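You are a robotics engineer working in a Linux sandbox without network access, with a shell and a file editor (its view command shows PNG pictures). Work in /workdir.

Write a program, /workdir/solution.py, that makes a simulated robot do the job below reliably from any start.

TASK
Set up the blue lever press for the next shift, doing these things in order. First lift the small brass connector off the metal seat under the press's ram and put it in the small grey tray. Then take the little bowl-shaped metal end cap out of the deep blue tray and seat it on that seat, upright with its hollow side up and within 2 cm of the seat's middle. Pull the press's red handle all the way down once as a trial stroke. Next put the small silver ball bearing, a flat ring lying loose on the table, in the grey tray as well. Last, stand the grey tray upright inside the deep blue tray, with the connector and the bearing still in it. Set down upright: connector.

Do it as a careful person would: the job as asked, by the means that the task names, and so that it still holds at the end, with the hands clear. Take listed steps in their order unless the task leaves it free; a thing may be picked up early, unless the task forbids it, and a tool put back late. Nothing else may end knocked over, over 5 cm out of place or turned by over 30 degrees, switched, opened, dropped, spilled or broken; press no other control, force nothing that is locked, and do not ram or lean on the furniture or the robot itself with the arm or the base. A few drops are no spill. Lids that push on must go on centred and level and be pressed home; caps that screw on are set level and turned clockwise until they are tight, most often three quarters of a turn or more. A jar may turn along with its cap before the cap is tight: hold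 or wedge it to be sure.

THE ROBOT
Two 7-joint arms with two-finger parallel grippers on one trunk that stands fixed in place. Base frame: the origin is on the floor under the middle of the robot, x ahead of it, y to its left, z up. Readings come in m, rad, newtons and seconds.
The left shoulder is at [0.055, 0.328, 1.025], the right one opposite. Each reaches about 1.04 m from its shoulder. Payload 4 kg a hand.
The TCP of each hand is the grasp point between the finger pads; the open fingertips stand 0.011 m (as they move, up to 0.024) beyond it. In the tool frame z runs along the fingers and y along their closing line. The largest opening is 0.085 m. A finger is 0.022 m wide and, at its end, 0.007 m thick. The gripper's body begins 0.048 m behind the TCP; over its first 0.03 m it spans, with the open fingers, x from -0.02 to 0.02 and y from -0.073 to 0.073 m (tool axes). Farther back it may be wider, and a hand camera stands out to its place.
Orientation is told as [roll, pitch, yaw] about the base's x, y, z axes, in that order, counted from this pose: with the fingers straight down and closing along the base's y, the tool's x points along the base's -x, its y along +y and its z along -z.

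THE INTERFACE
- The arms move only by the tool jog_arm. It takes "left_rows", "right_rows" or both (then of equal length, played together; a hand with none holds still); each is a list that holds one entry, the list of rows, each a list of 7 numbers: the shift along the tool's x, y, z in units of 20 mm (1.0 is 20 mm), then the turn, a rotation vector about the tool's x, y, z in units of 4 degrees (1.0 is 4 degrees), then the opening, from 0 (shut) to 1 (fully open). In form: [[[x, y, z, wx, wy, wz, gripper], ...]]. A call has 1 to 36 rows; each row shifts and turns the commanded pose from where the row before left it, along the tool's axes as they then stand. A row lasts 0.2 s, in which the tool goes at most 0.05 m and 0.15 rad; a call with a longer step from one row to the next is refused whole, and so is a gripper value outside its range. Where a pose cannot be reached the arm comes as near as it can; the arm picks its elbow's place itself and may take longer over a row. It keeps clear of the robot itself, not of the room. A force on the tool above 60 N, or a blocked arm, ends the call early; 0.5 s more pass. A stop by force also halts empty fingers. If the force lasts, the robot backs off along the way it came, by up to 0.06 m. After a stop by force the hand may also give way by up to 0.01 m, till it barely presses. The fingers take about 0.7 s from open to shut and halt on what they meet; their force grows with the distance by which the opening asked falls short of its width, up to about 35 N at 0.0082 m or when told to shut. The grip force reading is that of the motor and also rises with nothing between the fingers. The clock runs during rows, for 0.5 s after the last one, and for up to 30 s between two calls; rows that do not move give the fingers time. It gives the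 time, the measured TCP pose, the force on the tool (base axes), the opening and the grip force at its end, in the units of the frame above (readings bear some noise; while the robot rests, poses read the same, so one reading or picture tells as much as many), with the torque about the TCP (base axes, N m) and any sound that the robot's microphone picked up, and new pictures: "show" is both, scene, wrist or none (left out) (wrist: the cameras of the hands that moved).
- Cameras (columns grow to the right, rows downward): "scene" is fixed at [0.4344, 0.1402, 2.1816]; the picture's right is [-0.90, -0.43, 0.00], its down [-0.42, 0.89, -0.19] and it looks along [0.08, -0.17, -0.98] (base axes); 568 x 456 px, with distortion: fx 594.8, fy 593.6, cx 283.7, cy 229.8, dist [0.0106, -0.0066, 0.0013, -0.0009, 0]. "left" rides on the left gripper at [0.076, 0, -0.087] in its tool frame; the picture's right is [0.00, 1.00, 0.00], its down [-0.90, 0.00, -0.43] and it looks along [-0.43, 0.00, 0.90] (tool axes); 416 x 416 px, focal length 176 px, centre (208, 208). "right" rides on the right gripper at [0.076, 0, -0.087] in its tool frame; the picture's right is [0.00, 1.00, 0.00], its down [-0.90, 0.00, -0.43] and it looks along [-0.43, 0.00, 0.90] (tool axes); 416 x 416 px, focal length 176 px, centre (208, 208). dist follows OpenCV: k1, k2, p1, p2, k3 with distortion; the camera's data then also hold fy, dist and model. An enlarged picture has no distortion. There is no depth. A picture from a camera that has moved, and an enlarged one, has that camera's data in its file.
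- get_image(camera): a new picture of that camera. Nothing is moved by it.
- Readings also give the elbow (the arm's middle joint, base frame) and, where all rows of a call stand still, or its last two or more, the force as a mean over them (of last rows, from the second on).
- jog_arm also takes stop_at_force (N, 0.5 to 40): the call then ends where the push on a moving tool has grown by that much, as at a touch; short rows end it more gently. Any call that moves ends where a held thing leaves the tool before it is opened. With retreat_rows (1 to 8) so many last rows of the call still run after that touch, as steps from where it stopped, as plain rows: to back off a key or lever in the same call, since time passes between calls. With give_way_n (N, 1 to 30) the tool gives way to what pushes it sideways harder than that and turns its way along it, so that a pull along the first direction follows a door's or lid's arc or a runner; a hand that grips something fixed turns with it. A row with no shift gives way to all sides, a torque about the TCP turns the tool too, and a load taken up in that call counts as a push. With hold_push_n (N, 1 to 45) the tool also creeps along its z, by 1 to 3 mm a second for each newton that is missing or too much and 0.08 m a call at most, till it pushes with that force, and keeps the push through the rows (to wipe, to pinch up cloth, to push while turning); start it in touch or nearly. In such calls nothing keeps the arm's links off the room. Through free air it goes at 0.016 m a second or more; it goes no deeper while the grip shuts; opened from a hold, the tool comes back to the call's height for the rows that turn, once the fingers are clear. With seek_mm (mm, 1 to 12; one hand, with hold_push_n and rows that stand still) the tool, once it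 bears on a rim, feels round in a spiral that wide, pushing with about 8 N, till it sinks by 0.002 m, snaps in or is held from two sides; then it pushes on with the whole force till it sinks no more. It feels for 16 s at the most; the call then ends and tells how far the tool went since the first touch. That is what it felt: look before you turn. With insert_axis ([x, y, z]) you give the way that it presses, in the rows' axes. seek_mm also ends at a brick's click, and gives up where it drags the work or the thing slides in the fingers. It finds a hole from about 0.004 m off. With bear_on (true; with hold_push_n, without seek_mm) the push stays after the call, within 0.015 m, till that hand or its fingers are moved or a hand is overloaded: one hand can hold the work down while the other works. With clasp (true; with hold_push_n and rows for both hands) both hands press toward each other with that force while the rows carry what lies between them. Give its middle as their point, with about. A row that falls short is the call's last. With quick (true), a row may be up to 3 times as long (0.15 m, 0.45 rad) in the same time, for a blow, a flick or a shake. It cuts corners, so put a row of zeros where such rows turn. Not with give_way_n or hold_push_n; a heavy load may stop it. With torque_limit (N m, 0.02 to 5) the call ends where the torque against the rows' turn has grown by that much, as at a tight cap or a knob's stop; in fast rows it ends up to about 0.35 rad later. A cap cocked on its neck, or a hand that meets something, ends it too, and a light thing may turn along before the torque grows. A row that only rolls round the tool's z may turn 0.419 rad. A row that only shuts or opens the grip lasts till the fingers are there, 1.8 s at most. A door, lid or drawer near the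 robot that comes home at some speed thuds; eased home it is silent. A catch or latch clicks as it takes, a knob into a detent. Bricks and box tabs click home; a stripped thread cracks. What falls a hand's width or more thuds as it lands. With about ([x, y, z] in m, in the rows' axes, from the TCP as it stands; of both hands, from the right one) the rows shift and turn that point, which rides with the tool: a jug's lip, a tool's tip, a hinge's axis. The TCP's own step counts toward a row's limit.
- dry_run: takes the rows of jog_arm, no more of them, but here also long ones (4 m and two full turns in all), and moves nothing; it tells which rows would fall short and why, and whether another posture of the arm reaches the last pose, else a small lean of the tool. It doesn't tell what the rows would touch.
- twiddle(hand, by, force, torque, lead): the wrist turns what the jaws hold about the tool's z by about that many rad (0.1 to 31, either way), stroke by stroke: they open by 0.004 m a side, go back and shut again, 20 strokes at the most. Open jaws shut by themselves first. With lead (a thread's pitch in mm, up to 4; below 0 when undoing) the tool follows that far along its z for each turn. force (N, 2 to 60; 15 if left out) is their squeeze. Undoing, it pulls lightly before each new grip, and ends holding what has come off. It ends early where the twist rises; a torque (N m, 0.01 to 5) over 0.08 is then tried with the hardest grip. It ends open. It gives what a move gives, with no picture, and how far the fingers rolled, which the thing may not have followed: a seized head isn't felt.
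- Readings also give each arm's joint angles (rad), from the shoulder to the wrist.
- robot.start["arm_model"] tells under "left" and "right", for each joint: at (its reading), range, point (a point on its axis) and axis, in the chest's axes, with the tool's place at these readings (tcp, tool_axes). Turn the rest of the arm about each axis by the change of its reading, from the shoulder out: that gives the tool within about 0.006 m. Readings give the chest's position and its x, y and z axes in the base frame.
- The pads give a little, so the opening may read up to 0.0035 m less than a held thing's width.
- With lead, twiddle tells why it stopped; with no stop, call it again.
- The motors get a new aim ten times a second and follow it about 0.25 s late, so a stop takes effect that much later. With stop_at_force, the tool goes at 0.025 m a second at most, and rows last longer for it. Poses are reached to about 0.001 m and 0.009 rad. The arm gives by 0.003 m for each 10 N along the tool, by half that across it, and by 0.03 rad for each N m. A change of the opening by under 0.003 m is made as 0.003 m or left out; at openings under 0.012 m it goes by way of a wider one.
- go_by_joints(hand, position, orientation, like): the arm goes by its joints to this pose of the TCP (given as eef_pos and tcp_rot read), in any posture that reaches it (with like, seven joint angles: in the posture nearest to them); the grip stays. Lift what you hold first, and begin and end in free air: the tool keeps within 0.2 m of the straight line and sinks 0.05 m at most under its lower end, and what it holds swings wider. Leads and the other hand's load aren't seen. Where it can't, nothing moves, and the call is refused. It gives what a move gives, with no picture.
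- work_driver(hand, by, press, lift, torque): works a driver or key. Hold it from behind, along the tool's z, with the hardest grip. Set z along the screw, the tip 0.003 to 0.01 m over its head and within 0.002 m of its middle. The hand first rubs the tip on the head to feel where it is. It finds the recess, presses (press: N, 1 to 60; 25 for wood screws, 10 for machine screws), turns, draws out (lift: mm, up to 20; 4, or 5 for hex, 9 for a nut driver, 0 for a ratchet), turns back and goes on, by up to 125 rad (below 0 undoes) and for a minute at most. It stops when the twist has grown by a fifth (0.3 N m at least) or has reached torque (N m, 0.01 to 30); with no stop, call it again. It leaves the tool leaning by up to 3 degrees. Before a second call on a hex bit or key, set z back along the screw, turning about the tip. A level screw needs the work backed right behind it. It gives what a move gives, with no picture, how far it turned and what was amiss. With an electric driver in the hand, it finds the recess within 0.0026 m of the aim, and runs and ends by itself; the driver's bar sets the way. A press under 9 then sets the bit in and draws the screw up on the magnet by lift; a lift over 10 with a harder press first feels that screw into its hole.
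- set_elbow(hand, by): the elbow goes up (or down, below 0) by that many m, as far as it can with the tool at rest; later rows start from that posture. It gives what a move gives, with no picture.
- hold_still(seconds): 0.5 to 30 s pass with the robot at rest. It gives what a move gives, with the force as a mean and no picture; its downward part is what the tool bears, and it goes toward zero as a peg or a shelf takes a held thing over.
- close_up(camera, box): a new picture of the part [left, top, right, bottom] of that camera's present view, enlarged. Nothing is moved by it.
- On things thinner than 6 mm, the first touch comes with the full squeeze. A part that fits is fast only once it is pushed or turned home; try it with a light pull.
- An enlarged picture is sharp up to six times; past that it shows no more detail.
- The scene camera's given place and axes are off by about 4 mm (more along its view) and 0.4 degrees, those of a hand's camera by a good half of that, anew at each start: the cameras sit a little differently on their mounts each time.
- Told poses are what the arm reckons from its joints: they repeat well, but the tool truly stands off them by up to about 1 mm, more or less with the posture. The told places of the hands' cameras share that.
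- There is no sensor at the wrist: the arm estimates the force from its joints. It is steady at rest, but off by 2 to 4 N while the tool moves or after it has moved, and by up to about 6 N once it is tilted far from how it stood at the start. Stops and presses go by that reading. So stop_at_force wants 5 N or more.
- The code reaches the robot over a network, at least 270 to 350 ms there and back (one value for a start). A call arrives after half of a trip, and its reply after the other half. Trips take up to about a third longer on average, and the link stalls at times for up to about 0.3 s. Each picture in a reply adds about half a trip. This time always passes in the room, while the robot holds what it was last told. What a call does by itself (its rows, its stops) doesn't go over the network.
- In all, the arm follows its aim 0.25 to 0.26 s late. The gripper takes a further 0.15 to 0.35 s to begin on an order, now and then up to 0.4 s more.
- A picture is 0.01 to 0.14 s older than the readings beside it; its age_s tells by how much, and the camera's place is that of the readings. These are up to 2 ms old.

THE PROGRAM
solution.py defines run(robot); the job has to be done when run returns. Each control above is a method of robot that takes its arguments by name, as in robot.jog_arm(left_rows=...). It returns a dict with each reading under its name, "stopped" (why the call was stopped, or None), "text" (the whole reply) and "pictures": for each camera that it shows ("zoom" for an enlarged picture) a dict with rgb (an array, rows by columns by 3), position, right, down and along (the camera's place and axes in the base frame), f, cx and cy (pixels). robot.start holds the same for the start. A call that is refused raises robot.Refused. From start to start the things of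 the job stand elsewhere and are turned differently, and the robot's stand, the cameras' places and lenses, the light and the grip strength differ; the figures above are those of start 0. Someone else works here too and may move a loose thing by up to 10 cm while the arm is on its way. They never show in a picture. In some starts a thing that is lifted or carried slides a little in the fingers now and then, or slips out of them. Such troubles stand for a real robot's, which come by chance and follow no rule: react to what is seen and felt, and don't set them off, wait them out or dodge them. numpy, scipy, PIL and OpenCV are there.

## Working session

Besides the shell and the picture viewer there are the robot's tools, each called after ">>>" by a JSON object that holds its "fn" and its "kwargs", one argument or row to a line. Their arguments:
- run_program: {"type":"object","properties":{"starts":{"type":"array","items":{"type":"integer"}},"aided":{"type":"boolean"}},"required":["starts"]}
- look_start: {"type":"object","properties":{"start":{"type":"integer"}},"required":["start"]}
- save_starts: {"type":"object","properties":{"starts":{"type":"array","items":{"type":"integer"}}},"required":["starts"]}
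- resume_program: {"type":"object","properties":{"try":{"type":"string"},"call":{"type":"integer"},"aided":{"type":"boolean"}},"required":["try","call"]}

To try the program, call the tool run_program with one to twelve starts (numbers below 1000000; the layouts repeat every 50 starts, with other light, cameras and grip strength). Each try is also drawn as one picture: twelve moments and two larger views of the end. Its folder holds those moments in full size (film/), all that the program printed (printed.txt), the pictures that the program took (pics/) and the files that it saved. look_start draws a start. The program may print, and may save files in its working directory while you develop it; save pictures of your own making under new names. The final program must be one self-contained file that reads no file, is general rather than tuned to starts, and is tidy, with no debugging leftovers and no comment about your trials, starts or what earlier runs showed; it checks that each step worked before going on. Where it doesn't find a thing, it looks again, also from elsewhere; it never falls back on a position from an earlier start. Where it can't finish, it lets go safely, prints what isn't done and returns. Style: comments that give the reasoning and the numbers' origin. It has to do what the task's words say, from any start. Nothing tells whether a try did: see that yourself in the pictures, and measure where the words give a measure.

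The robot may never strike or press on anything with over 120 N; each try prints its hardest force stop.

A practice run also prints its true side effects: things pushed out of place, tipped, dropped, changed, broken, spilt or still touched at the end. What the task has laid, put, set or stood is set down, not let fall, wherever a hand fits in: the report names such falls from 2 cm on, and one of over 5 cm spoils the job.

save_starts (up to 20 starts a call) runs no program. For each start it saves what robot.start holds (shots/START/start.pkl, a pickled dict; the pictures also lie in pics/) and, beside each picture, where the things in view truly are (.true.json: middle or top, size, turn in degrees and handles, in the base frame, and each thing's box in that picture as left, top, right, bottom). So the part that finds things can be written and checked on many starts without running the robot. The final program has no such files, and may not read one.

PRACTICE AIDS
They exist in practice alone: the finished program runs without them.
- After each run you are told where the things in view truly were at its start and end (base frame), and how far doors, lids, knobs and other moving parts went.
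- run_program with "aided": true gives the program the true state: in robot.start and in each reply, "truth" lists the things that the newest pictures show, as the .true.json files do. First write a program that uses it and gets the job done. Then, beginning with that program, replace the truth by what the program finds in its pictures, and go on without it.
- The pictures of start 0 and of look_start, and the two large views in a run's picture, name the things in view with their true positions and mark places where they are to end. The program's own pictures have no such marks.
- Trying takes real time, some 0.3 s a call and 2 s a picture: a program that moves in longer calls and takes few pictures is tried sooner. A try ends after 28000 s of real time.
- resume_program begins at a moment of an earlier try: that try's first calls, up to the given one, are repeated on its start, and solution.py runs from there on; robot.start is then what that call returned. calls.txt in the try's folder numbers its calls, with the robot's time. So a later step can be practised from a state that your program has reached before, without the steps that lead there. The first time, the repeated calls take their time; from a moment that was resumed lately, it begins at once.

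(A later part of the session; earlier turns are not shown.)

```bash
cd /workdir/dev; cat p4_plan.py
```

```text
# ---------------------------------------------------------------------------
# Planning.  A leg takes a thing up with one grip and sets it down elsewhere.
# The ram leaves room only for a leaning hand and the deep tray only for an
# upright one, so a thing may need a stop on the table between two legs.
# ---------------------------------------------------------------------------
Grip = namedtuple("Grip", "tool bite cost")   # tool: the hand's pose in the thing's axes
# approach and retreat are the empty hand's corners, carry those from the lift to the set-down.
Leg = namedtuple("Leg", "hand grip joints approach carry retreat cost final")

# What the jaws may take: its width, the openings with which it is approached and let go, and the
# heights between which the pads bear on it.
Bite = namedtuple("Bite", "width wide loose low top")
BITES = {
    "connector": Bite(0.011, 0.032, 0.024, 0.012, 0.036),    # the barb, above the hexagon
    "cap": Bite(0.048, 0.058, 0.058, 0.0, 0.006),            # the flange; the cup tapers and squeezes out
    "bearing": Bite(0.022, 0.042, 0.032, 0.0, 0.004),        # right down, or a pad may ride up over it
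    "grey": Bite(0.017, 0.036, 0.025, 0.033, 0.045),         # the lip of a wall
    "upturned flange": Bite(0.047, 0.064, 0.064, 0.008, 0.016),
    "lying barb": Bite(0.011, 0.022, 0.022, 0.0015, 0.013),
    "lying hexagon": Bite(0.023, 0.034, 0.034, 0.004, 0.016),
    "fingertip": Bite(0.0, 0.0, 0.0, 0.002, 0.003),          # shut, just over a thing's top
}
LOOK_GAP = 0.04      # the last look is taken this far before a grip or a set-down
TIGHT_ROOM = 0.003   # least gap at a grip or a set-down; the grey tray in the blue one leaves 4.5 mm
CARRY_ROOM = 0.025
SPINS = standing(np.radians(np.arange(0, 360, 10))[:, None] * UP)


def pad_points(width):
    tip = tip_reach(width)
    return grid(np.linspace(-PAD_HALF, PAD_HALF, 23), [0.0], np.linspace(tip - PAD_LONG, tip, 38))


def level_grips(kind, frames=SPINS[:1], extra_cost=0.0):
    """Grips that close along a frame's y and put the middle of what the pads cover on its z axis."""
    bite, grips = BITES[kind], []
    for lean, camera_up in itertools.product(np.radians([0, 10, 20, 30, 40, 45, 50, 55, 60, 65]), (False, True)):
        R = leaning(0.0, lean, camera_up)
        face = pad_points(bite.width) @ R.T
        rise = bite.low - face[:, 2].min() - (0.5 * PAD_HALF * np.sin(lean) if kind == "grey" else 0.0)
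        tool = pose(R, [-face[face[:, 2] + rise < bite.top, 0].mean(), 0.0, rise])
        # An upright hand bites best, and a camera under a leaning hand sees things too flatly.
        cost = 0.6 * lean if camera_up else 1.2 * lean + 5 * max(0.0, lean - 0.4)
        cost += extra_cost + 4 * lean * (kind == "bearing")   # so flat a thing gets only a leaning pad's corner
        grips += [Grip(frame @ tool, bite, cost) for frame in frames]
    return grips


def grips_on(bench, name):
    fallen = not upright(bench.things[name])
    if name == "grey":
        x, y = TRAY_HALF[name] - TRAY_RIM / 2
        return level_grips(name, standing([(-x, 0, np.pi / 2), (-x, 0, -np.pi / 2), (0, -y, 0), (0, -y, np.pi)]))
    if not fallen:
        return level_grips(name)
    floor = np.linalg.inv(FALLEN[name])
    if name == "cap":
        return level_grips("upturned flange", [floor])
    # Only a grip from the barb's tip can stand the connector up.  The other fetches it out of a tray.
    grips = level_grips("lying hexagon", floor @ standing([(-0.012, 0, 0)]), 1.0)
    for grip in level_grips("lying barb", floor @ standing([(0, 0, np.pi)])):
        spare = apply(grip.tool, pad_points(grip.bite.width))[:, 2].min() - BITES[name].low
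        grips.append(grip._replace(tool=shifted(grip.tool, -spare * floor[:3, 0] / floor[2, 0])))
    return grips


def alike(name, poses):
    """All the poses in which a thing looks the same."""
    return (poses.reshape(-1, 1, 4, 4) @ (SPINS[::18] if name in TRAY_HALF else SPINS)).reshape(-1, 4, 4)


def riders(bench, name):
    """The thing and whatever lies in it."""
    if name not in TRAY_HALF or name not in bench.things:
        return [name]
    return [name] + [n for n in bench.things if n not in (name, "blue") and lies_in(bench, n, name)]


def lies_in(bench, name, tray):
    local = apply(np.linalg.inv(bench.things[tray]), bench.things[name][:3, 3])
    return bool(np.all(np.abs(local[:2]) < TRAY_HALF[tray] - TRAY_RIM + 0.005) and local[2] > 0)


def off_seat(bench):
    return np.linalg.norm((bench.things["cap"] - bench.press)[:2, 3])


def in_press(bench, tools):
    local = (tools[..., :2, 3] - bench.press[:2, 3]) @ bench.press[:2, :2]
    return np.all(np.abs(local) < PLATE_HALF, -1, keepdims=True)


def backed_off(bench, tools, by):
    """Poses on the way out: straight up, but in the press 1 cm up and then back along the fingers."""
    first = min(by, 0.01)
    return shifted(tools, first * UP + (by - first) * np.where(in_press(bench, tools), -tools[..., :3, 2], UP))


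def way_out(bench, tool, width, load, room, least, tight=TIGHT_ROOM):
    """Corners from a grip or a set-down to the nearest pose that has this much room, or None."""
    reaches = np.arange(1, 22) / 100
    # Beside the press the beam may be overhead; the hand then rises a little and leaves along its fingers.
    for bend in (reaches[-1], LOOK_GAP):
        poses = np.array([shifted(backed_off(bench, tool, min(r, bend)), -max(r - bend, 0) * tool[:3, 2])
                          for r in reaches])
        gaps = bench.room(poses, width, load)
        free = np.flatnonzero((gaps >= room) & (reaches >= least))
        if len(free) and gaps[:free[0] + 1].min() >= tight:
            return [poses[0], *poses[:free[0]][reaches[:free[0]] == bend], poses[free[0]]]
    return None


def way_across(bench, A, B, width, load):
    """The lowest clear corners between two poses: straight, over the trays, or round the press's front."""
    top = max(A[2, 3], B[2, 3])
    middle = pose(turn(rotvec_of(B[:3, :3] @ A[:3, :3].T) / 2) @ A[:3, :3], (A[:3, 3] + B[:3, 3]) / 2)
    for aside, extra in itertools.product((0.0, 0.08, 0.16), (None, 0.0, 0.04, 0.08, 0.12)):
        corners = [shifted(middle, -aside * bench.press[:3, 0])]
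        if extra is not None:
            corners = [shifted(T, (top + extra - T[2, 3]) * UP) for T in (A, corners[0], B)]
        path = through([A, *corners, B], 0.02, 0.15)
        if all(bench.room(part, width, load).min() >= CARRY_ROOM - 0.004 for part in (path[::4], path)):
            return corners
    return None


def best_posture(rig, hand, path, bench, joints=None):
    """The joint angles from which the arm best follows a path, and a cost; None if it cannot."""
    arm = rig.arms[hand]
    starts = arm.postures(path[0]) if joints is None else joints[None]
    least = JOINT_SLACK if joints is None else min(JOINT_SLACK, arm.slack(joints) / 2)
    if not len(starts) or arm.stretch(path).max() > 0.985:
        return None
    q, good = arm.track(starts, path)
    slack = arm.slack(q).min(1)
    good &= slack > least
    if not good.any():
        return None
    q, slack = q[good], slack[good]
    room = rig.arm_room(hand, q[:, ::2].reshape(-1, 7), bench).reshape(len(q), -1).min(1)
    # Joints that race mean a nearly straight wrist or shoulder, where the prediction is poor.
    racing = np.abs(np.diff(q, axis=1)).max((1, 2))
    cost = (ramp(slack, 0.45, JOINT_SLACK) + ramp(room, 0.06, 0.01) + 2 * ramp(racing, 0.2, 0.5)
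            + 0.04 * np.abs(q[:, 0] - rig.joints(hand)).sum(1) + np.where((room < 0.01) | (racing > 0.5), np.inf, 0))
    return (q[cost.argmin(), 0], cost.min()) if np.isfinite(cost.min()) else None


def end_costs(rig, bench, name, things, grip, width, load):
    """For each hand, the cost of holding a thing at each of these poses; infinite where it cannot."""
    tools = things @ grip.tool
    stretch = {hand: arm.stretch(tools) for hand, arm in rig.arms.items()}
    costs = {hand: np.where((s > 0.3) & (s < 0.97), ramp(s, 0.85, 0.97) + ramp(s, 0.5, 0.3), np.inf)
             for hand, s in stretch.items()}
    near = np.isfinite(np.minimum(*costs.values())) & (np.abs(tools[:, 2, 1]) < 0.1) & (tools[:, 2, 2] < -0.3)
    shared = np.full(len(tools), np.inf)
    if near.any():
        room = bench.room(tools[near], width, load)
        # Fingers may come near the floor, but not under the thing's lowest point.
        lowest = apply(things[near], thing_cloud(name))[..., 2].min(1)
        room[apply(tools[near], hand_cloud(width)[0])[..., 2].min(1) < lowest] = 0.0
        sight = bench.sight(apply(backed_off(bench, tools[near], LOOK_GAP), CAMERA_AT), things[near, :3, 3])
        shared[near] = np.where(room < TIGHT_ROOM, np.inf, 2 * ramp(room, 0.014, 0.0) + ramp(sight, 0.012, 0.0))
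    for T in bench.spurned:   # a grip within 2 cm and 25 degrees of one that failed is likely to fail too
        shared += 2 * ((np.linalg.norm(tools[:, :3, 3] - T[:3, 3], axis=1) < 0.02)
                       & ((tools[:, :3, :3] * T[:3, :3]).sum((1, 2)) > 1 + 2 * np.cos(np.radians(25))))
    return {hand: cost + shared for hand, cost in costs.items()}


def off_walls(clear, name, T, near):
    """The shift of 6 mm that takes a thing farthest from the walls round it; none unless one is this near."""
    shifts = np.concatenate([np.zeros((1, 3)), circle(0.006, 0.0, 32)])
    gaps = clear.gap(apply(T, thing_cloud(name)) + shifts[:, None] + 0.015 * UP)
    return shifts[gaps.argmax() if gaps[0] < near else 0]


def plan_leg(rig, bench, name, goals, goal_costs, held=None, patience=40):
    """The best leg to one of the goal poses, or None.  held: (hand, grip) if the thing is in a hand."""
    grips = [held[1]] if held else grips_on(bench, name)
    clear = bench.without(*riders(bench, name))
    around = bench if name == "grey" else clear
    sources = alike(name, bench.things[name])
    if name == "bearing" and not held:   # by a wall the fingers come down 6 mm off it, and then feel their way up to it
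        sources = shifted(sources, off_walls(clear, name, sources[0], 0.009))
    options = []
    for grip in grips:
        load = apply(np.linalg.inv(grip.tool), thing_cloud(name))
        if held:
            sources = (rig.aim[held[0]] @ np.linalg.inv(grip.tool))[None]
            takes = {held[0]: np.zeros(1)}
        else:
            takes = end_costs(rig, around, name, sources, grip, grip.bite.wide, None)
        if not any(np.isfinite(cost).any() for cost in takes.values()):
            continue
        puts = end_costs(rig, clear, name, goals, grip, grip.bite.loose, load)
        for hand, take in takes.items():
            # The first joint turns the hand for free as it sweeps from one place to the other.
            def twist(poses):
                out = poses[:, :2, 3] - rig.arms[hand].shoulder[:2]
                return np.arctan2(poses[:, 1, 1], poses[:, 0, 1]) - np.arctan2(out[:, 1], out[:, 0])

            turning = np.abs(wrap(twist(goals @ grip.tool) - twist(sources @ grip.tool)[:, None]))
            cost = grip.cost + take[:, None] + puts[hand] + goal_costs + 0.3 * turning
            # Each further choice with the same hand and grip counts for less, so that others get their turn.
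            for rank in range(8):
                i, j = np.unravel_index(cost.argmin(), cost.shape)
                if np.isfinite(cost[i, j]):
                    options.append((cost[i, j], hand, grip, load, sources[i], goals[j]))
                cost[i] += 0.1
                cost[:, j] += 0.1
                cost[i, j] = np.inf

    aside = off_walls(clear, name, sources[0], 0.005)   # a thing is eased off a wall as it is lifted
    best = None
    for cost, hand, grip, load, source, goal in sorted(options, key=lambda option: option[0])[:patience]:
        if best and cost > best.cost - 0.5:
            break
        take, put, (width, wide, loose) = source @ grip.tool, goal @ grip.tool, grip.bite[:3]
        approach = [] if held else way_out(around, take, wide, None, SWING_ROOM + 0.01, 0.10)
        lift = way_out(clear, shifted(take, aside), width, load, CARRY_ROOM, 0.01 if held else LOOK_GAP)
        # From nearer by, the cap in the hand would hide half of the seat.
        lower = way_out(clear, put, width, load, CARRY_ROOM, LOOK_GAP * (1 + in_press(bench, put)[0]))
        retreat = way_out(clear.having(name, goal) if name == "grey" else clear, put, loose, None, SWING_ROOM + 0.01, 0.10)
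        if approach is None or not (lift and lower and retreat):
            continue
        across = way_across(clear, lift[-1], lower[-1], width, load)
        if across is None:
            continue
        approach, carry = [*approach[::-1], take], [*lift, *across, *lower[::-1], put]
        posture = best_posture(rig, hand, through(approach + carry + retreat, 0.04, 0.15), clear,
                               rig.joints(hand) if held else None)
        if posture and (best is None or cost + posture[1] < best.cost):
            best = Leg(hand, grip, posture[0], approach, carry, retreat, cost + posture[1], True)
    return best


def resting_places(rig, bench, name):
    """Free spots on the table, the roomiest and handiest first; each as the poses that fit there."""
    clear = bench.without(*riders(bench, name))
    outline = thing_cloud(name)
    size = np.linalg.norm(outline[:, :2], axis=1).min()
    local = grid(*(np.arange(a, b, 0.02) for a, b in TABLE_SPAN.T), [TABLE_Z])
    spots = apply(bench.press, local)
    room = clear.distance(spots, TABLE_Z) - size
    far = np.array([np.linalg.norm((spots - arm.shoulder)[:, :2], axis=1) for arm in rig.arms.values()])
    cost = (2 * ramp(room, 0.10, 0.02) + ramp(np.abs(far - 0.6), 0.04, 0.15).sum(0)
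            + np.linalg.norm(spots - bench.things[name][:3, 3], axis=1) + ~bench.on_table(spots, size + 0.08)
            + np.where(bench.on_table(spots, size + 0.02) & (room > 0.02), 0.0, np.inf))
    # The cap waits near the press; the tray keeps out of the hand's way to it.
    to_press = np.linalg.norm(local[:, :2], axis=1)
    cost += 3 * ramp(to_press, 0.35, 0.2) if name == "grey" else to_press
    while np.isfinite(cost.min()):
        spot = spots[cost.argmin()]
        poses = pose(bench.press[:3, :3], spot) @ SPINS
        edge = apply(poses, outline)
        fits = bench.on_table(edge, 0.015).all(1) & (clear.gap(edge) > 0.02)
        cost[np.linalg.norm(spots - spot, axis=1) < (0.05 if fits.any() else 0.01)] = np.inf
        if fits.any():
            yield poses[fits]


def plan_transfer(rig, bench, name, held=None, must_stop=False):
    """The next leg: to the goal if that can be done well, else to a place from which it can."""
    if name == "grey" and lies_in(bench, "cap", "blue"):   # it will be out by the time the tray goes in
        bench = bench.without("cap")
    fallen = not upright(bench.things[name])
    goals = goals_for(bench, name) if not fallen else righting_goals(rig, bench, name)
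    best = None if must_stop else plan_leg(rig, bench, name, *goals, held)
    stop_cost = 3.0   # a second grip is worth it only where the direct leg is cramped
    for count, stops in enumerate(itertools.islice(resting_places(rig, bench, name), 25)):
        if best and (count >= 3 or best.cost < stop_cost + 1.5 or fallen):
            break
        for stops in (stops[k::3] @ FALLEN[name] for k in range(3)) if fallen else [stops]:
            first = plan_leg(rig, bench, name, stops, 0.0, held, 12 + 4 * count)
            there = first and bench.without(*riders(bench, name)).having(name, first.carry[-1] @ np.linalg.inv(first.grip.tool))
            second = first and plan_leg(rig, there, name, *goals, None, 12)
            if second and (best is None or stop_cost + max(first.cost, second.cost) < best.cost):
                best = first._replace(cost=stop_cost + max(first.cost, second.cost), final=False)
    return best and best._replace(final=best.final and not fallen)


def goals_for(bench, name):
    """The poses in which a thing may end, and a cost for each."""
    if name == "cap":
        return alike(name, shifted(bench.press, SEAT_Z * UP)), 0.0
    if name == "grey":
        # Off the middle, to leave room at one end for the finger outside the wall.
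        return alike(name, bench.things["blue"]) @ pose(p=[0.0227, 0, TRAY_FLOOR]), 0.0
    # The connector keeps off the tray's ends, where a finger will come in to carry the tray.
    x = np.linspace(-0.024, 0.024, 5) if name == "connector" else np.linspace(-0.045, 0.045, 5)
    spots = grid(x, [-0.022, 0.0, 0.022], [TRAY_FLOOR])
    goals = alike(name, bench.things["grey"] @ pose(p=spots))
    return goals, np.repeat(10 * np.linalg.norm(spots[:, :2], axis=1) * (name == "connector"), len(SPINS))


def righting_goals(rig, bench, name):
    """Where a fallen part is set on its foot again, and a cost for each pose."""
    if name == "connector":
        return np.concatenate([SPINS[:0], *itertools.islice(resting_places(rig, bench, name), 4)]), 0.0
    # One grip cannot turn the cap over by more than 130 degrees.  So it is stood on its flange's
    # edge, well past its balance at 75 degrees, and sinks flat as the fingers open.  This is
    # done at the front of the press's plate, where the hand has room to hang over the edge.
    tilts, flange = np.radians([50, 55, 60]), PART_SHAPE["cap"][0][0]
    on_edge = pose(turn(np.outer(tilts, [0, -1, 0])), np.outer(flange * np.sin(tilts), UP))
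    spots = bench.press @ pose(p=grid([-0.05], [-0.10, -0.07, 0.07, 0.10], [PLATE_Z]))
    goals = alike(name, spots)[:, None] @ on_edge
    return goals.reshape(-1, 4, 4), np.tile(6 * (tilts - tilts[0]), len(goals))


def plan_peek(rig, bench, point):
    """The hand and joint angles from which a hand's camera best sees a point."""
    turns = np.concatenate([SPINS @ pose(leaning(0.0, lean, True)) for lean in np.radians([0, 25, 45, 60])])
    tools = np.concatenate([pose(p=point) @ turns @ pose(p=-CAMERA_AT - far * CAMERA_ALONG) for far in (0.26, 0.34)])
    eyes = apply(tools, CAMERA_AT)
    cost = (3 * ramp(bench.sight(eyes, point), 0.04, 0.0) + 2 * np.linalg.norm(eyes - point, axis=1)
            - unit(eyes - point)[:, 2] + np.where(bench.room(tools, MAX_OPENING) > 0.055, 0.0, np.inf))
    options = [(cost[i] + ramp(stretch, 0.85, 0.97) + 0.1 * np.linalg.norm(rig.tool(hand)[:3, 3] - point), hand, i)
               for hand, arm in rig.arms.items() for i, stretch in enumerate(arm.stretch(tools))
               if 0.4 < stretch < 0.97 and np.isfinite(cost[i])]
    best = None
    for cost, hand, i in sorted(options)[:40]:
        posture = best_posture(rig, hand, tools[[i, i]], bench)
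        if posture and (best is None or cost + posture[1] < best[0]):
            best = (cost + posture[1], hand, posture[0])
    if best is None:
        raise Setback("no place to look from was found")
    return best[1:]


GRIP_REACH = 0.285   # where the handle is held, along the lever


def stroke_poses(press, fingers, follow, flip, angles):
    """Tool poses on the handle.  The fingers' direction turns by a share of the lever's turn."""
    z = turn(np.outer(follow * (LEVER_REST - angles), [0, 1, 0])) @ fingers
    along = np.column_stack([-np.sin(angles), np.zeros(len(angles)), np.cos(angles)])
    y = flip * unit(np.cross(z, along))
    return press @ pose(np.stack([np.cross(y, z), y, z], -1), PIVOT + GRIP_REACH * along - 0.006 * z)


def plan_stroke(rig, bench, hands=HANDS):
    """The cost, the hand, its joints before the handle and stroke_poses' settings; None if there is no way.

    The hand comes from the side as far as it can: a finger then lies on top of the
    handle and presses it down, so the stroke does not depend on friction.
    """
    bench = bench.but(lever=None)
    angles = LEVER_REST + np.linspace(0, LEVER_SWEEP + 0.06, 16)
    lever = np.column_stack([-np.sin(angles), np.zeros(len(angles)), np.cos(angles)]) @ bench.press[:3, :3].T
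    options = []
    for hand, side, dip, follow, flip in itertools.product(hands, np.radians([-75, -60, -45, -30, 30, 45, 60, 75]),
                                                           np.radians([-15, 0, 15, 30]), (0.0, 0.3), (1, -1)):
        style = (turn(side * UP) @ [np.cos(dip), 0, -np.sin(dip)], follow, flip)
        arc = stroke_poses(bench.press, *style, angles)
        # Held too aslant, the handle's end would foul the fingers' links.
        slant = np.abs((arc[:, :3, 2] * lever).sum(1)).max()
        path = np.concatenate([through([arc[0] @ pose(p=-0.10 * UP), arc[0]]), arc[1:]])
        stretch = rig.arms[hand].stretch(path).max()
        if slant < 0.65 and stretch < 0.97:
            options.append((2 * np.cos(side) + slant + ramp(stretch, 0.85, 0.97), hand, style, path))
    best = None
    for cost, hand, style, path in sorted(options, key=lambda option: option[0]):
        if best and cost > best[0] - 0.2:
            break
        if bench.room(path[-1:], 2 * HANDLE_RADIUS)[0] > 0.02 and bench.room(path[:-8], MAX_OPENING).min() > CARRY_ROOM:
            posture = best_posture(rig, hand, path, bench)
            if posture and (best is None or cost + posture[1] < best[0]):
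                best = (cost + posture[1], hand, posture[0], style)
    return best


FORK = 0.029   # an opening that clears the ram by 3.5 mm a side and overlaps the cap's top by as much


def plan_stripping(rig, bench):
    """The stroke's plan, and for the other hand its joints, its waiting pose and its pose over the cap.

    The ram is a tight fit in the cap and would take it up along with it.  So the other
    hand's fingertips straddle the ram, 1 mm over the cap, while the ram is drawn out.
    """
    down = bench.without("cap").but(lever=LEVER_REST + LEVER_SWEEP)
    tips = np.array([[x, 0, tip_reach(FORK)] for x in (-PAD_HALF, PAD_HALF)])
    forks = []
    for lean, camera_up in itertools.product(np.radians(np.arange(50, 76, 2.5)), (True, False)):
        R = leaning(0.0, lean, camera_up)
        lowest = min(tips @ R.T, key=lambda tip: tip[2])
        forks.append(bench.press @ SPINS @ pose(R, (SEAT_Z + height_of("cap") + 0.001) * UP - lowest))
    forks = np.concatenate(forks)
    forks = forks[down.room(forks, FORK) > 0.002]
    waits = backed_off(bench, forks, 0.07)
    room = down.room(waits, FORK)
    options = [(2 * ramp(room[i], 0.035, 0.01) + ramp(stretch, 0.85, 0.97) + (forks[i, 2, 0] < 0), hand, i)
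               for hand, arm in rig.arms.items() for i, stretch in enumerate(arm.stretch(forks))
               if 0.3 < stretch < 0.975 and room[i] > 0.01]
    alone = {hand: plan_stroke(rig, bench, [hand]) for hand in HANDS}
    best = None
    for cost, hand, i in sorted(option for option in options if alone[TWIN[option[1]]])[:60]:
        if best and cost + alone[TWIN[hand]][0] > best[0] - 0.5:
            continue
        path = through([waits[i], backed_off(bench, forks[i], 0.01), forks[i]])
        posture = best_posture(rig, hand, path, down)
        if posture:
            q = rig.arms[hand].track(posture[0][None], path)[0][0]
            both = np.concatenate([rig.as_guest(hand, q[0]), rig.as_guest(hand, q[-1])])
            stroke = plan_stroke(rig, bench.but(guest=both), [TWIN[hand]])
            if stroke and (best is None or cost + posture[1] + stroke[0] < best[0]):
                best = (cost + posture[1] + stroke[0], stroke, (q[0], forks[i]))
    return best and best[1:]


HANGING_Z = RAM_Z - 0.013   # the foot of a cap that is stuck on the raised ram


def hangs(bench, name):
    return name == "cap" and bench.things[name][2, 3] > (SEAT_Z + HANGING_Z) / 2


def plan_short_leg(rig, clear, name, grips, goals, goal_costs, shift):
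    """A leg whose carry is just this shift, ending at one of the goal poses; or None."""
    options = []
    for grip in grips:
        take, put = (end_costs(rig, clear, name, shifted(goals, by), grip, grip.bite.wide, None) for by in (-shift, 0))
        options += [(cost, hand, grip, goal @ grip.tool) for hand in HANDS
                    for cost, goal in zip(grip.cost + goal_costs + take[hand] + put[hand], goals) if np.isfinite(cost)]
    for cost, hand, grip, put in sorted(options, key=lambda option: option[0])[:60]:
        take = shifted(put, -shift)
        approach = way_out(clear, take, grip.bite.wide, None, SWING_ROOM + 0.01, 0.10)
        retreat = way_out(clear, put, grip.bite.loose, None, SWING_ROOM + 0.01, 0.10)
        if approach and retreat:
            approach = [*approach[::-1], take]
            posture = best_posture(rig, hand, through([*approach, put, *retreat], 0.04, 0.15), clear)
            if posture:
                return Leg(hand, grip, posture[0], approach, [put], retreat, cost, False)
    return None


def plan_unhanging(rig, bench):
    """A leg that only draws the cap down off the ram, far enough for it to be carried out from under it."""
    drawn = -0.04 * UP
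    return plan_short_leg(rig, bench.without("cap"), "cap", level_grips("cap"),
                          alike("cap", shifted(bench.things["cap"], drawn)), 0.0, drawn)


def into_the_open(bench, name, wanted):
    """The shift that takes a part farthest from what is round it; None if its gap is as wanted, or as good as it gets."""
    clear, T = bench.without(name), bench.things[name]
    shifts = np.arange(6)[:, None, None] * circle(0.01, 0.0, 24)   # by length, by direction
    outline = apply(T, thing_cloud(name)) + 0.015 * UP
    gaps = np.array([clear.gap(outline + row[:, None]) for row in shifts])
    # On its way it must come no nearer to anything, and stay off every edge.
    beyond = T[:3, 3] + shifts + circle(0.015, 0.0, 24)
    level = clear.level(beyond.reshape(-1, 3)[:, :2]).reshape(gaps.shape) == clear.level(T[None, :2, 3])
    good = np.cumprod(level & (gaps > min(gaps[0, 0], 0.012) - 0.001), 0)
    gain = good * (np.minimum(gaps, 0.04) - gaps[0, 0] - 0.1 * np.linalg.norm(shifts, axis=-1))
    return shifts.reshape(-1, 3)[gain.argmax()] if gaps[0, 0] < wanted and gain.max() > 0.002 else None


def plan_drag(rig, bench, name, shift):
    """A leg in which the shut fingertips bear on a part's top and draw it along by this shift."""
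    T = bench.things[name]
    # The hexagon's middle is the only place where a lying connector can be pressed on.
    top = np.array([*apply(T, 0.005 * UP)[:2], apply(T, thing_cloud(name))[:, 2].max()])
    leads = np.array([0.0, 0.003, 0.006])   # pressed on too near its leading edge, the part would tip
    ends = pose(bench.press[:3, :3], top + shift + np.outer(leads, unit(shift)))
    return plan_short_leg(rig, bench.without(name), name, level_grips("fingertip"),
                          (ends[:, None] @ SPINS).reshape(-1, 4, 4), np.repeat(100 * leads, len(SPINS)), shift)
```

```bash
cd /workdir/dev; sed -n 1,270p p5_job.py
```

```text
# ---------------------------------------------------------------------------
# The job.  It keeps a record of where everything is, always does the first
# step that the record shows to be open, and corrects the record by looking.
# ---------------------------------------------------------------------------
STEPS = {"connector": "the connector stands in the grey tray", "cap": "the cap is on the seat",
         "stroke": "the trial stroke is made", "bearing": "the bearing is in the grey tray",
         "grey": "the grey tray stands in the blue one"}
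HOME = {"connector": "grey", "bearing": "grey", "grey": "blue", "cap": "seat"}
# The least score at which a fit counts as the thing.
SURE = {"press": 0.4, "seat": 0.25, "blue": 0.38, "grey": 0.32, "cap": 0.28, "bearing": 0.28, "connector": 0.3}
MOST_SLIDES = 4
CRAMPED = 7.5          # the cost of a leg above which a part is first drawn into the open
MOVED_BY = 0.12        # someone may move a thing by 10 cm
CAP_CENTRED = 0.0025   # its play in the pocket; farther off it may lie on the rim
CAP_SEATED = 0.012     # the 2 cm that are asked, less what the scene camera may be off


class Job:
    def __init__(self, robot):
        self.rig = Rig(robot)
        self.eyes = Eyes(self.rig)
        self.bench = None
        self.held = None        # (name, hand, grip) while something is carried
        self.doubted = {"cap", "bearing"}   # things to be looked for before the next plan
        self.missing = set()    # things that a search has not turned up
        self.fell = set()       # things that slipped and have not been set down by hand since
        self.slides = Counter()   # how often each part has been slid since it was last lifted
        self.pressed = False    # the ram has been down since the cap was last seen or held
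        self.stroked = self.tray_handy = self.tray_shifted = False

    # ----- looking ---------------------------------------------------------
    def seat(self):
        return self.bench.press[:3, 3] + SEAT_Z * UP

    def record(self, name, T):
        """Notes a new pose; what lies in a tray has gone along with it."""
        if name in TRAY_HALF and name in self.bench.things:
            change = T @ np.linalg.inv(self.bench.things[name])
            for rider in riders(self.bench, name)[1:]:
                self.record(rider, change @ self.bench.things[rider])
        # A round part is given the press's turn, so that grips square to the press are among those tried.
        round_part = name in PART_SHAPE and upright(T)
        self.bench.things[name] = pose(self.bench.press[:3, :3], T[:3, 3]) if round_part else T

    def around(self, name):
        """The bench without this thing, and without the parts whose places are in doubt."""
        return self.bench.without(*riders(self.bench, name), *self.doubted.intersection(PART_SHAPE))

    def fit(self, view, name, spots, share=1.0):
        """Looks for a thing resting at any of these spots, and records it if it scores this share of SURE."""
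        clear = self.around(name)
        spots = np.column_stack([spots[:, :2], clear.level(spots[:, :2])])
        fits = []
        for part in (spots[spots[:, 2] < PLATE_Z], spots[spots[:, 2] >= PLATE_Z]):
            if len(part):
                fits.append(find_thing(view.down_to(part[:, 2].max() + height_of(name), clear), name, part))
        T, score, _ = max(fits, key=lambda fit: fit[1])
        if name in self.bench.things and not (upright(self.bench.things[name]) or T is None or upright(T)):
            share *= 0.75   # it is known to have fallen, so less proof of that is needed
        if score < share * SURE[name]:
            return False
        if name in TRAY_HALF and name in self.bench.things:   # its two ends look alike
            T = max(alike(name, T), key=lambda same: same[:3, 0] @ self.bench.things[name][:3, 0])
        self.record(name, T)
        return True

    def view(self, camera, centre=None, radius=0.0):
        view = self.eyes.view(camera, centre, radius)
        if self.held:
            name, hand, grip = self.held
            view.hide(apply(self.rig.tool(hand) @ np.linalg.inv(grip.tool), thing_cloud(name)), 0.002)
        return view

    def see(self, camera, name, reach):
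        """Whether a thing is seen within reach of its place on record."""
        middle = middle_of(name, self.bench.things[name])
        view = self.view(camera, middle, reach + radius_of(name) + 0.008)
        return self.fit(view, name, disc(middle, reach, SEARCH[name][0]))

    def see_seat(self, hand, reach):
        """Whether a near look shows the seat; the press's place is then corrected by it."""
        press = self.bench.press
        view = self.view(hand, self.seat(), reach + 0.05).down_to(SEAT_Z + SEAT_RIM, self.bench)
        T, score, _ = search(view, "seat", disc(press[:3, 3], reach, SEARCH["seat"][0]), [pose(press[:3, :3])])
        if score >= SURE["seat"]:
            self.bench.press = T
        return score >= SURE["seat"]

    def peek(self, point):
        hand, joints = plan_peek(self.rig, self.bench, point)
        self.rig.go(hand, joints, self.bench)
        self.rig.grip(hand, MAX_OPENING)
        return hand

    def park(self):
        for hand in sorted(HANDS, key=lambda hand: -self.rig.tool(hand)[2, 3]):   # the upper hand first
            self.rig.park(hand, self.bench)

    def hunt(self, name, near=None):
        """Searches the whole table, with the scene camera first and a hand's where that cannot see."""
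        self.park()
        clear = self.around(name)
        spots = apply(clear.press, grid(*(np.arange(a, b, SEARCH[name][0]) for a, b in TABLE_SPAN.T), [0.0]))
        spots[:, 2] = clear.level(spots[:, :2])
        whole = self.view("scene")
        if name in PART_SHAPE:   # too small to be sure of in the whole picture
            spots = spots[clear.distance(spots + 0.006 * UP, spots[:, 2]) > 0.005]
        elif self.fit(whole, name, spots):
            return
        near = spots.mean(0) if near is None else near
        from_above = whole.down_to(TABLE_Z + 0.02, clear).shows(spots) & (name in PART_SHAPE)
        unseen = np.ones(len(spots), bool)
        for _ in range(24):
            spot = spots[(np.linalg.norm(spots - near, axis=1) + 0.4 * ~from_above + 9 * ~unseen).argmin()]
            apart = np.linalg.norm(spots - spot, axis=1)
            if from_above[apart.argmin()]:
                self.park()
                camera, view = "scene", self.view("scene", spot, 0.16)
                from_above &= apart > 0.14
            else:
                camera = self.peek(spot)
                view = self.view(camera)
                unseen &= apart > 0.04
            # A likely match in the wide picture has to be borne out by an enlarged one.
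            if self.fit(view, name, spots[apart < 0.2], 0.8 if name in PART_SHAPE else 1.0) and self.see(camera, name, 0.02):
                return
            unseen &= ~(view.down_to(TABLE_Z + 0.02, clear).shows(spots, 0.015) & (apart < 0.2))
            if not unseen.any():
                break
        raise Setback(f"the {name} was not found")

    def check_trays(self):
        """Looks with the scene camera whether a tray has been moved, and then puts its record right."""
        whole, moved = self.view("scene"), False
        for name in [n for n in TRAY_HALF if not (self.held and self.held[0] == n)]:
            before = self.bench.things[name]
            clear = self.bench.without(*riders(self.bench, name))
            T, score, seen = polish(whole.down_to(before[2, 3] + height_of(name), clear), name, before, 0.004)
            if seen > 0.5 and (score < SURE[name] or np.linalg.norm(T[:3, 3] - before[:3, 3]) > 0.014):
                moved |= self.fit(whole, name, disc(before[:3, 3], MOVED_BY, SEARCH[name][0]))
        if moved:
            raise Setback("a tray has been moved")

    def survey(self):
        for hand in HANDS:   # this leads away from the table, so it needs no knowledge of it
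            self.rig.swing(hand, [self.rig.parked[hand]])
        press, score, _ = find_press(self.view("scene"))
        if score < SURE["press"]:
            raise Setback("the press was not found")
        self.bench = Bench(press)
        for name in TRAY_HALF:
            self.hunt(name)
        # The scene camera may be 15 mm off, but alike for all things: the seat tells by how much.
        hand = self.peek(self.seat())
        if not self.see_seat(hand, 0.03):
            raise Setback("the seat was not seen")
        shift = self.bench.press[:3, 3] - press[:3, 3]
        self.eyes.scene_shift += shift
        self.bench.things = {name: shifted(T, shift) for name, T in self.bench.things.items()}
        self.record("connector", pose(p=self.seat()))
        if not self.see(hand, "connector", 0.03):
            self.doubted.add("connector")

    def find(self, name):
        """Makes sure of where a thing is now."""
        things, under_ram = self.bench.things, name == "cap" and self.pressed
        if name not in things:
            self.hunt(name, things["blue"][:3, 3] if name == "cap" else None)
        elif not (under_ram or self.see("scene", name, 0.015)):
            self.hunt(name, things[name][:3, 3])
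        # Only a near look tells whether the cap is centred, or has gone up with the ram.
        if under_ram or name == "cap" and not self.stroked and off_seat(self.bench) < SEAT_HALF:
            hand = self.peek(self.seat())
            self.see_seat(hand, 0.008)
            things[name][2, 3] = SEAT_Z
            self.pressed = not self.see(hand, name, CAP_SEATED) and under_ram
            if self.pressed:
                self.record(name, shifted(self.bench.press, HANGING_Z * UP))

    def follow(self, hand, name):
        """Looks at a thing from the hand.  Returns the small correction to its pose on record."""
        if name == "seat":   # it is fixed, so if it is hidden now the last look still holds
            before = self.seat()
            self.see_seat(hand, 0.008)
            return pose(p=self.seat() - before)
        before = self.bench.things[name]
        if not (self.see(hand, name, 0.015) or self.see(hand, name, MOVED_BY)):
            middle = middle_of(name, before)
            if name in PART_SHAPE and not self.view(hand).down_to(middle[2], self.around(name)).shows(middle[None], 0.005):
                return np.eye(4)   # a wall or a finger is in the way, so the last look has to do
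            self.doubted.add(name)
            raise Setback(f"the {name} is not where it was")
        change = self.bench.things[name] @ np.linalg.inv(before)
        outline = apply(before, thing_cloud(name))
        if np.linalg.norm(apply(change, outline) - outline, axis=1).max() > 0.015:
            raise Setback(f"the {name} has been moved")
        return change

    def in_hand(self):
        """The grip as the hand's camera sees it, since the thing may have slid between the fingers."""
        name, hand, grip = self.held
        tool = self.rig.tool(hand)
        guess = tool @ np.linalg.inv(grip.tool)
        view = self.eyes.view(hand, guess[:3, 3], radius_of(name) + 0.012)
        T, score, _ = search(view, name, disc(guess[:3, 3], 0.010, SEARCH[name][0]), [pose(guess[:3, :3])])
        # Its size in the picture tells how far along the line of sight it is.
        sight = T[:3, 3] + height_of(name) * UP - view.origin
        T, score, _ = max((polish(view, name, shifted(T, sight * drop / -sight[2]), 0.0)
                           for drop in np.arange(-0.002, 0.0071, 0.001)), key=lambda fit: fit[1])
        return np.linalg.inv(T) @ tool if score > SURE[name] else grip.tool

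    def done(self, step):
        if step == "stroke":
            return self.stroked
        T = self.bench.things.get(step)
        if T is None or not upright(T) or (self.held and self.held[0] == step):
            return False
        if step == "cap":   # if sliding has not centred it, it is left where it is
            within = CAP_SEATED if self.stroked or self.slides[step] >= MOST_SLIDES else CAP_CENTRED
            return off_seat(self.bench) < within and not hangs(self.bench, step)
        return lies_in(self.bench, step, HOME[step]) and step not in self.fell

    # ----- handling --------------------------------------------------------
    def holds(self, hand, width):
        # The pads give, so the opening reads up to 3.5 mm less than the thing's width.
        return -0.0045 < self.rig.opening(hand) - width < 0.003

    def reach_for(self, name, leg, landmark):
        """Brings the open fingers round a thing, with a look at the landmark from afar and one from near by."""
        rig, hand, tool, bite = self.rig, leg.hand, leg.approach[-1], leg.grip.bite
        rig.grip(hand, max(bite.wide, 0.05))   # wide enough for the camera to see past the fingers
        rig.go(hand, leg.joints, self.bench)
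        self.check_trays()
        for gap in (LOOK_GAP, 0.0):
            tool = self.follow(hand, landmark) @ tool
            around = self.bench if name == "grey" else self.bench.without(name)
            if around.room(tool[None], bite.wide)[0] < TIGHT_ROOM / 2:
                raise Setback(f"the grip on the {name} is too cramped")
            if gap:
                rig.grip(hand, bite.wide)
                rig.move(hand, backed_off(self.bench, tool, gap), step=0.012)
        if rig.blocked(hand, backed_off(self.bench, tool, 0.01), 8, 0.005) or rig.blocked(hand, tool, 8, 0.003):
            self.give_up_grip(name, tool, f"the fingers met something on the way to the {name}")
        return tool

    def give_up_grip(self, name, tool, why):
        self.doubted.add(name)
        self.bench.spurned.append(tool)
        raise Setback(why)

    def take(self, name, leg):
        rig, hand = self.rig, leg.hand
        tool = self.reach_for(name, leg, "seat" if hangs(self.bench, name) else name)
        short = (self.bench.things[name] - tool @ np.linalg.inv(leg.grip.tool))[:3, 3]
        if name == "bearing" and np.linalg.norm(short) > 0.003:   # the fingers have come down clear of a wall
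            rig.blocked(hand, shifted(tool, short), 6, 0.001)
        rig.grip(hand, 0.0)
        self.pressed &= name != "cap"
        if not self.holds(hand, leg.grip.bite.width):
            self.give_up_grip(name, tool, f"the grip on the {name} missed")
        self.held = (name, hand, leg.grip)
        if name == "grey":   # the grip says which of its two like ends is which
            self.bench.things[name] = tool @ np.linalg.inv(leg.grip.tool)
        rig.move(hand, shifted(tool, leg.carry[0][:3, 3] - leg.approach[-1][:3, 3]), step=0.003)

    def put(self, name, leg):
        rig, hand, tool, bite = self.rig, leg.hand, leg.carry[-1], leg.grip.bite
        goal = tool @ np.linalg.inv(leg.grip.tool)
```

```bash
cd /workdir/dev; sed -n 271,520p p5_job.py; cat t_mc.py
```

```text
        rig.move(hand, *leg.carry[1:-2], step=0.015)
        self.check_trays()
        if leg.final:
            goal = self.follow(hand, HOME[name]) @ goal
        tool = goal @ (self.in_hand() if leg.final and name in ("cap", "grey") else leg.grip.tool)
        above = backed_off(self.bench, tool, 0.01)
        if in_press(self.bench, tool):
            rig.move(hand, above, step=0.008)
        else:
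            rig.move(hand, shifted(above, (rig.aim[hand][2, 3] - above[2, 3]) * UP))
        # The force reading wanders by a few newtons, so a touch counts only when it comes twice.
        for goal_now, step in ((above, 0.005), (shifted(tool, -0.003 * UP), 0.0015)):
            if rig.feel(hand, goal_now, 6, step) and (rig.aim[hand][2, 3] < tool[2, 3] + 0.001
                                                       or rig.feel(hand, goal_now, 6, 0.0015)):
                break
        if rig.tool(hand)[2, 3] > tool[2, 3] + 0.012:
            raise Setback(f"something is in the way of the {name}")
        if not self.holds(hand, bite.width):
            raise Setback(f"the {name} slipped")
        self.let_go(name, leg, goal)

    def let_go(self, name, leg, T):
        """Leaves a thing at the pose T, and looks whether it has stayed there."""
        rig, hand = self.rig, leg.hand
        rig.grip(hand, leg.grip.bite.loose)
        self.held = None
        self.fell.discard(name)
        self.record(name, T)
        self.doubted.update(riders(self.bench, name))
        drift = rig.aim[hand][:3, 3] - leg.carry[-1][:3, 3]
        rig.move(hand, *[shifted(corner, drift) for corner in leg.retreat], step=0.012)
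        rig.grip(hand, 0.07)   # so that the camera sees past the fingers
        if name == "cap" and off_seat(self.bench) < SEAT_HALF:
            self.follow(hand, "seat")
        self.doubted -= {n for n in riders(self.bench, name) if self.see(hand, n, 0.025)}

    def slide(self, name, leg):
        """Draws a part a short way along under the shut fingertips."""
        rig, hand, shift = self.rig, leg.hand, (leg.carry[-1] - leg.approach[-1])[:3, 3]
        tool = self.reach_for(name, leg, "seat" if name == "cap" and off_seat(self.bench) < SEAT_HALF else name)
        self.doubted.add(name)
        # The arm gives by 0.3 mm a newton, so 2 mm past the touch keeps up a push of 6 N.
        rig.blocked(hand, shifted(tool, -0.014 * UP), 6, 0.001)
        rig.play(hand, [shifted(rig.aim[hand], -0.002 * UP)])
        rig.feel(hand, shifted(rig.aim[hand], shift), 20, 0.002)
        self.let_go(name, leg, shifted(self.bench.things[name], shift))

    def withdraw(self):
        """After a setback: notes whether the load is lost, and brings the hands out into the open."""
        rig = self.rig
        if self.held and not self.holds(self.held[1], self.held[2].bite.width):
            name, hand, grip = self.held
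            T = rig.tool(hand) @ np.linalg.inv(grip.tool)
            floor = self.around(name).level(T[None, :2, 3])[0]
            self.record(name, standing(place_of(T), floor))
            self.doubted.update(riders(self.bench, name))
            # Even if it has fallen into its place it is set down again by hand, except in the seat's tight pocket.
            if T[2, 3] > floor + 0.015:
                self.fell.add(name)
            self.held = None
        for hand in HANDS:
            rig.aim[hand] = rig.tool(hand)
            if self.held and self.held[1] == hand:
                continue
            if rig.asked[hand] == 0.0:
                rig.grip(hand, rig.opening(hand) + 0.01)
            if self.bench.room(rig.aim[hand][None], rig.asked[hand])[0] < SWING_ROOM:
                way = functools.partial(way_out, self.bench, rig.aim[hand], rig.asked[hand], None, SWING_ROOM, 0.0)
                rig.move(hand, *(way() or way(tight=-np.inf) or [rig.aim[hand]]), step=0.012)

    def stroke(self):
        """Pulls the handle down to its stop and leads it back."""
        rig, bench = self.rig, self.bench
        stroke, fork = plan_stripping(rig, bench) or (plan_stroke(rig, bench), None)
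        if stroke is None:
            raise Setback("no way to pull the handle was found")
        hand, joints, style = stroke[1:]
        helper = TWIN[hand]

        def arc(*degrees):
            return stroke_poses(bench.press, *style, LEVER_REST + np.radians(np.arange(*degrees)))

        def swept():
            x, _, z = apply(np.linalg.inv(bench.press) @ rig.tool(hand), 0.006 * UP) - PIVOT
            return np.degrees(np.arctan2(-x, z) - LEVER_REST)

        if fork:
            rig.grip(helper, 0.07)
            rig.go(helper, fork[0], bench)
            waiting, over = rig.aim[helper], self.follow(helper, "seat") @ fork[1]
            self.follow(helper, "cap")
            rig.grip(helper, FORK)
            bench = bench.but(guest=rig.as_guest(helper, rig.joints(helper)))
        rig.grip(hand, MAX_OPENING)
        rig.go(hand, joints, bench)
        rig.move(hand, arc(0, 1)[0], step=0.012)
        try:
            rig.grip(hand, 0.0)
            if not self.holds(hand, 2 * HANDLE_RADIUS):
                raise Setback("the grip on the handle missed")
            self.pressed = True
            self.doubted.add("cap")
            # The ram reaches the cap at about 70 degrees; from there the hand feels for the stop.
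            if not rig.play(hand, arc(2, 69, 2)):
                for _ in range(3):   # friction in the cap may feel like the stop
                    rig.play(hand, arc(swept() + 0.5, 84, 0.5), stop_at_force=18)
                    if swept() > np.degrees(LEVER_SWEEP) - 0.4:
                        break
            self.stroked = swept() > 73 and self.holds(hand, 2 * HANDLE_RADIUS)
            if fork:
                rig.move(helper, backed_off(bench, over, 0.01), step=0.008)
                rig.feel(helper, over, 6, 0.002)
        finally:
            # The lever is sprung: it is led back up, not let fly, and slowly while the ram leaves the cap.
            if self.holds(hand, 2 * HANDLE_RADIUS):
                back = arc(0, max(swept(), 0.1), 0.5)[::-1]
                rig.play(hand, np.concatenate([back[:20], back[20::5], back[-1:]]))
            rig.grip(hand, MAX_OPENING)
            rig.move(hand, rig.aim[hand] @ pose(p=-0.10 * UP), step=0.012)
        if fork:
            rig.move(helper, backed_off(bench, over, 0.01), waiting, step=0.008)
        rig.park(hand, bench)
        if not self.stroked:
            raise Setback("the handle did not go all the way down")

    # ----- deciding --------------------------------------------------------
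    def next_leg(self, step):
        """The thing that has to be moved next for this step, and the leg for it (None if there is none)."""
        rig, bench = self.rig, self.bench
        if self.held:   # it is set down on the table if it is not its turn, or its place has to be searched for
            name = self.held[0]
            return name, plan_transfer(rig, bench, name, self.held[1:], name != step or HOME[name] in self.doubted)
        if hangs(bench, step):
            return step, plan_unhanging(rig, bench)
        if not self.tray_handy:   # if the grey tray needs a stop on its way, it makes that leg while it is empty
            leg = plan_transfer(rig, bench, "grey")
            if leg and not leg.final:
                return "grey", leg
            self.tray_handy = True
        return step, plan_transfer(rig, bench, step)

    def sliding_leg(self, name, leg):
        """A leg that slides a part, where that is called for instead of the lifting leg; else None."""
        bench, T = self.bench, self.bench.things[name]
        if self.held or name not in PART_SHAPE or hangs(bench, name) or self.slides[name] >= MOST_SLIDES:
            return None
        if name == "cap" and upright(T) and off_seat(bench) < SEAT_HALF:   # there the rim hides its flange
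            return plan_drag(self.rig, bench, name, self.seat() - T[:3, 3])
        # An upright connector is tall enough to be gripped anywhere, and would only tip.
        # The table's mat holds a part more firmly than the fingertips do; a tray's floor does not.
        slides = (name != "connector" or not upright(T)) and bench.level(T[None, :2, 3])[0] > TABLE_Z
        if not slides or leg and leg.cost < CRAMPED:
            return None
        shift = into_the_open(bench, name, 0.015 if leg else 0.04)
        return None if shift is None else plan_drag(self.rig, bench, name, shift)

    def move_for(self, step):
        name, leg = self.next_leg(step)
        sliding = self.sliding_leg(name, leg)
        if sliding:
            self.slides[name] += 1
            return self.slide(name, sliding)
        if leg is None and HOME[name] == "grey" and not (self.held or self.tray_shifted):
            self.tray_shifted = True   # it may do with the tray elsewhere
            name, leg = "grey", plan_transfer(self.rig, self.bench, "grey", must_stop=True)
        if leg is None:
            self.doubted.add(name)
            self.fell.discard(name)   # if it fell into its place and cannot be taken again, it stays there
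            raise Setback(f"no way to move the {name} was found")
        self.slides[name] = 0
        if not self.held:
            self.take(name, leg)
        if len(leg.carry) > 1:   # off the ram the cap is only drawn; its carry is planned from there
            self.put(name, leg)
            self.tray_shifted &= name == "grey"

    def open_steps(self):
        return [step for step in STEPS if self.bench is None or not self.done(step)]

    def advance(self):
        """Does one piece of the first open step.  Returns whether there was any."""
        if self.bench is None or "connector" not in self.bench.things:
            self.survey()
        for name in [n for n in (*TRAY_HALF, *PART_SHAPE) if n in self.doubted and not self.held]:
            # A missing part may lie under another one, so the steps before its own are done first.
            earlier = itertools.takewhile(name.__ne__, STEPS)
            if not (name in PART_SHAPE and name in self.missing and not all(map(self.done, earlier))):
                self.missing.add(name)
                self.find(name)
                self.missing.remove(name)
                self.doubted.remove(name)
        steps = self.open_steps()
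        if not steps:
            return False
        if steps[0] == "stroke" and not self.held:
            self.stroke()
        else:
            self.move_for(steps[0])
        return True

    def work(self):
        """Goes on until a last look at everything, with the hands away, shows the job done."""
        setbacks, upset, checked = Counter(), False, False
        for _ in range(80):
            try:
                if upset:
                    upset = False
                    self.withdraw()
                if self.advance():
                    checked = False
                elif checked:
                    return
                else:
                    self.park()
                    self.doubted.update(HOME)
                    checked = True
            except (Setback, self.rig.robot.Refused) as why:
                print(f"{why}; looking again")
                upset = self.bench is not None
                setbacks[str(why)] += 1
                if setbacks[str(why)] > 5:
                    return

    def leave(self):
        """Sets down whatever is still held, and takes the hands away."""
        self.withdraw()
        if self.held:
            name, hand, grip = self.held
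            self.rig.feel(hand, shifted(self.rig.aim[hand], -0.3 * UP), 6, 0.004)
            self.rig.grip(hand, grip.bite.loose)
            self.held = None
            self.withdraw()
        self.park()


def run(robot):
    job = Job(robot)
    job.work()
    missing = [STEPS[step] for step in STEPS if step in job.open_steps() or step in job.doubted]
    try:
        if job.bench:
            job.leave()
    except (Setback, robot.Refused) as why:
        print(f"the hands could not be taken away: {why}")
    print("Not done, or not confirmed: " + "; ".join(missing) if missing else "The press is set up.")
from t_plan import *
class Dry(Job):
    def __init__(s,rig,B):
        s.rig=rig; s.bench=B; s.held=None; s.doubted=set(); s.missing=set(); s.fell=set(); s.slides=Counter(); s.pressed=False
        s.stroked=False; s.tray_handy=True; s.tray_shifted=False; s.log=[]
    def take(s,name,leg): s.log.append(desc(name,leg).split(' ')[0]+'%s%.0f'%(leg.hand[0],leg.cost))
    def put(s,name,leg):
        g=leg.carry[-1]@np.linalg.inv(leg.grip.tool)
        if name=='cap' and 0.3<g[2,2]<0.9: g=pose(p=[*(g[:2,3]-0.01*unit(g[:2,2])),PLATE_Z])
        s.record(name,g); s.fell.discard(name)
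    def slide(s,name,leg):
        d=(leg.carry[-1]-leg.approach[-1])[:3,3]; s.log.append('slide%.0f'%(np.linalg.norm(d)*1e3)); s.record(name,shifted(s.bench.things[name],d+[*rng.normal(0,0.002,2),0]))
    def stroke(s): s.stroked=True
    def find(s,n): pass
def rand_in(B,name,T0,half,z,lying):
    for _ in range(2000):
        T=T0@standing([*(rng.uniform(-1,1,2)*half),rng.uniform(0,7)],z); T=T@FALLEN[name] if lying else T
        c=B.without(name); pts=apply(T,thing_cloud(name))
        lv=c.level(pts[:,:2])
        if c.gap(pts+0.004*UP)>0.001 and np.all(np.abs(lv-(T0[2,3]+z))<1e-4) and c.on_table(pts,0.02).all(): return T
def scenario(s,kind):
    rig,B=setup(s); J=Dry(rig,B); th=B.things
    for n in PART_SHAPE: J.record(n,th[n])
    L=plan_transfer(rig,B,'grey')
    if L and not L.final: J.put('grey',L)
    name,where,lying=kind.split('-'); lying=lying=='L'
    def placed(n):
        if n=='cap': J.record(n,shifted(B.press,SEAT_Z*UP)); J.stroked=True
        else: J.record(n,th['grey']@pose(p=[0,0.022*(n=='connector'),TRAY_FLOOR]))
    if name!='connector': placed('connector')
    if name=='bearing' or where=='grey2': placed('cap')
    if where=='grey2': J.record('bearing',rand_in(B.without('connector'),'bearing',th['grey'],TRAY_HALF['grey'],TRAY_FLOOR,False)); where='grey'
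    if where in TRAY_HALF: T=rand_in(B,name,th[where],TRAY_HALF[where],TRAY_FLOOR,lying)
    elif where=='plate': T=rand_in(B,name,B.press@pose(p=[-0.045,0,0]),np.array([0.045,0.12]),PLATE_Z,lying)
    elif where=='seat': T=B.press@standing([*rng.uniform(-.008,.008,2),rng.uniform(0,7)],SEAT_Z)@FALLEN[name]
    else:
        a,b={'connector':(B.press,th['grey']),'cap':(th['blue'],B.press),'bearing':(th['bearing'],th['grey'])}[name]; T=None
        while T is None:
            u=rng.uniform(); T=rand_in(B,name,pose(p=(a[:3,3]*u+b[:3,3]*(1-u))*[1,1,0]),np.array([0.07,0.07]),TABLE_Z,lying)
    J.record(name,T); J.fell.add(name)
    ref=th[where] if where in TRAY_HALF else B.press; loc=np.linalg.inv(ref)@T
    info='%2d %-18s at %s dir %s:'%(s,kind,(apply(np.linalg.inv(ref),middle_of(name,T))[:2]*1e3).round(),loc[:2,2].round(1)); t0=time.time(); ok='LOOP'
    for k in range(10):
        if J.done(name): ok='ok'; break
        try: J.move_for(name)
        except Setback as e: ok='ok(stays)' if J.done(name) else 'FAIL'; break
    print(info,' '.join(J.log),ok,'%.0fs'%(time.time()-t0),flush=True)
if __name__=='__main__':
    seed,n=int(sys.argv[1]),int(sys.argv[2])
    for i in range(n):
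        for j,kind in enumerate(sys.argv[3:]):
            if os.environ.get('ONLY') and '%d,%d'%(i,j) not in os.environ['ONLY'].split(): continue
            rng=np.random.default_rng([seed,i,j]); print('%d:%d,%d'%(seed,i,j),end=' '); scenario(int(rng.integers(30)),kind)
```

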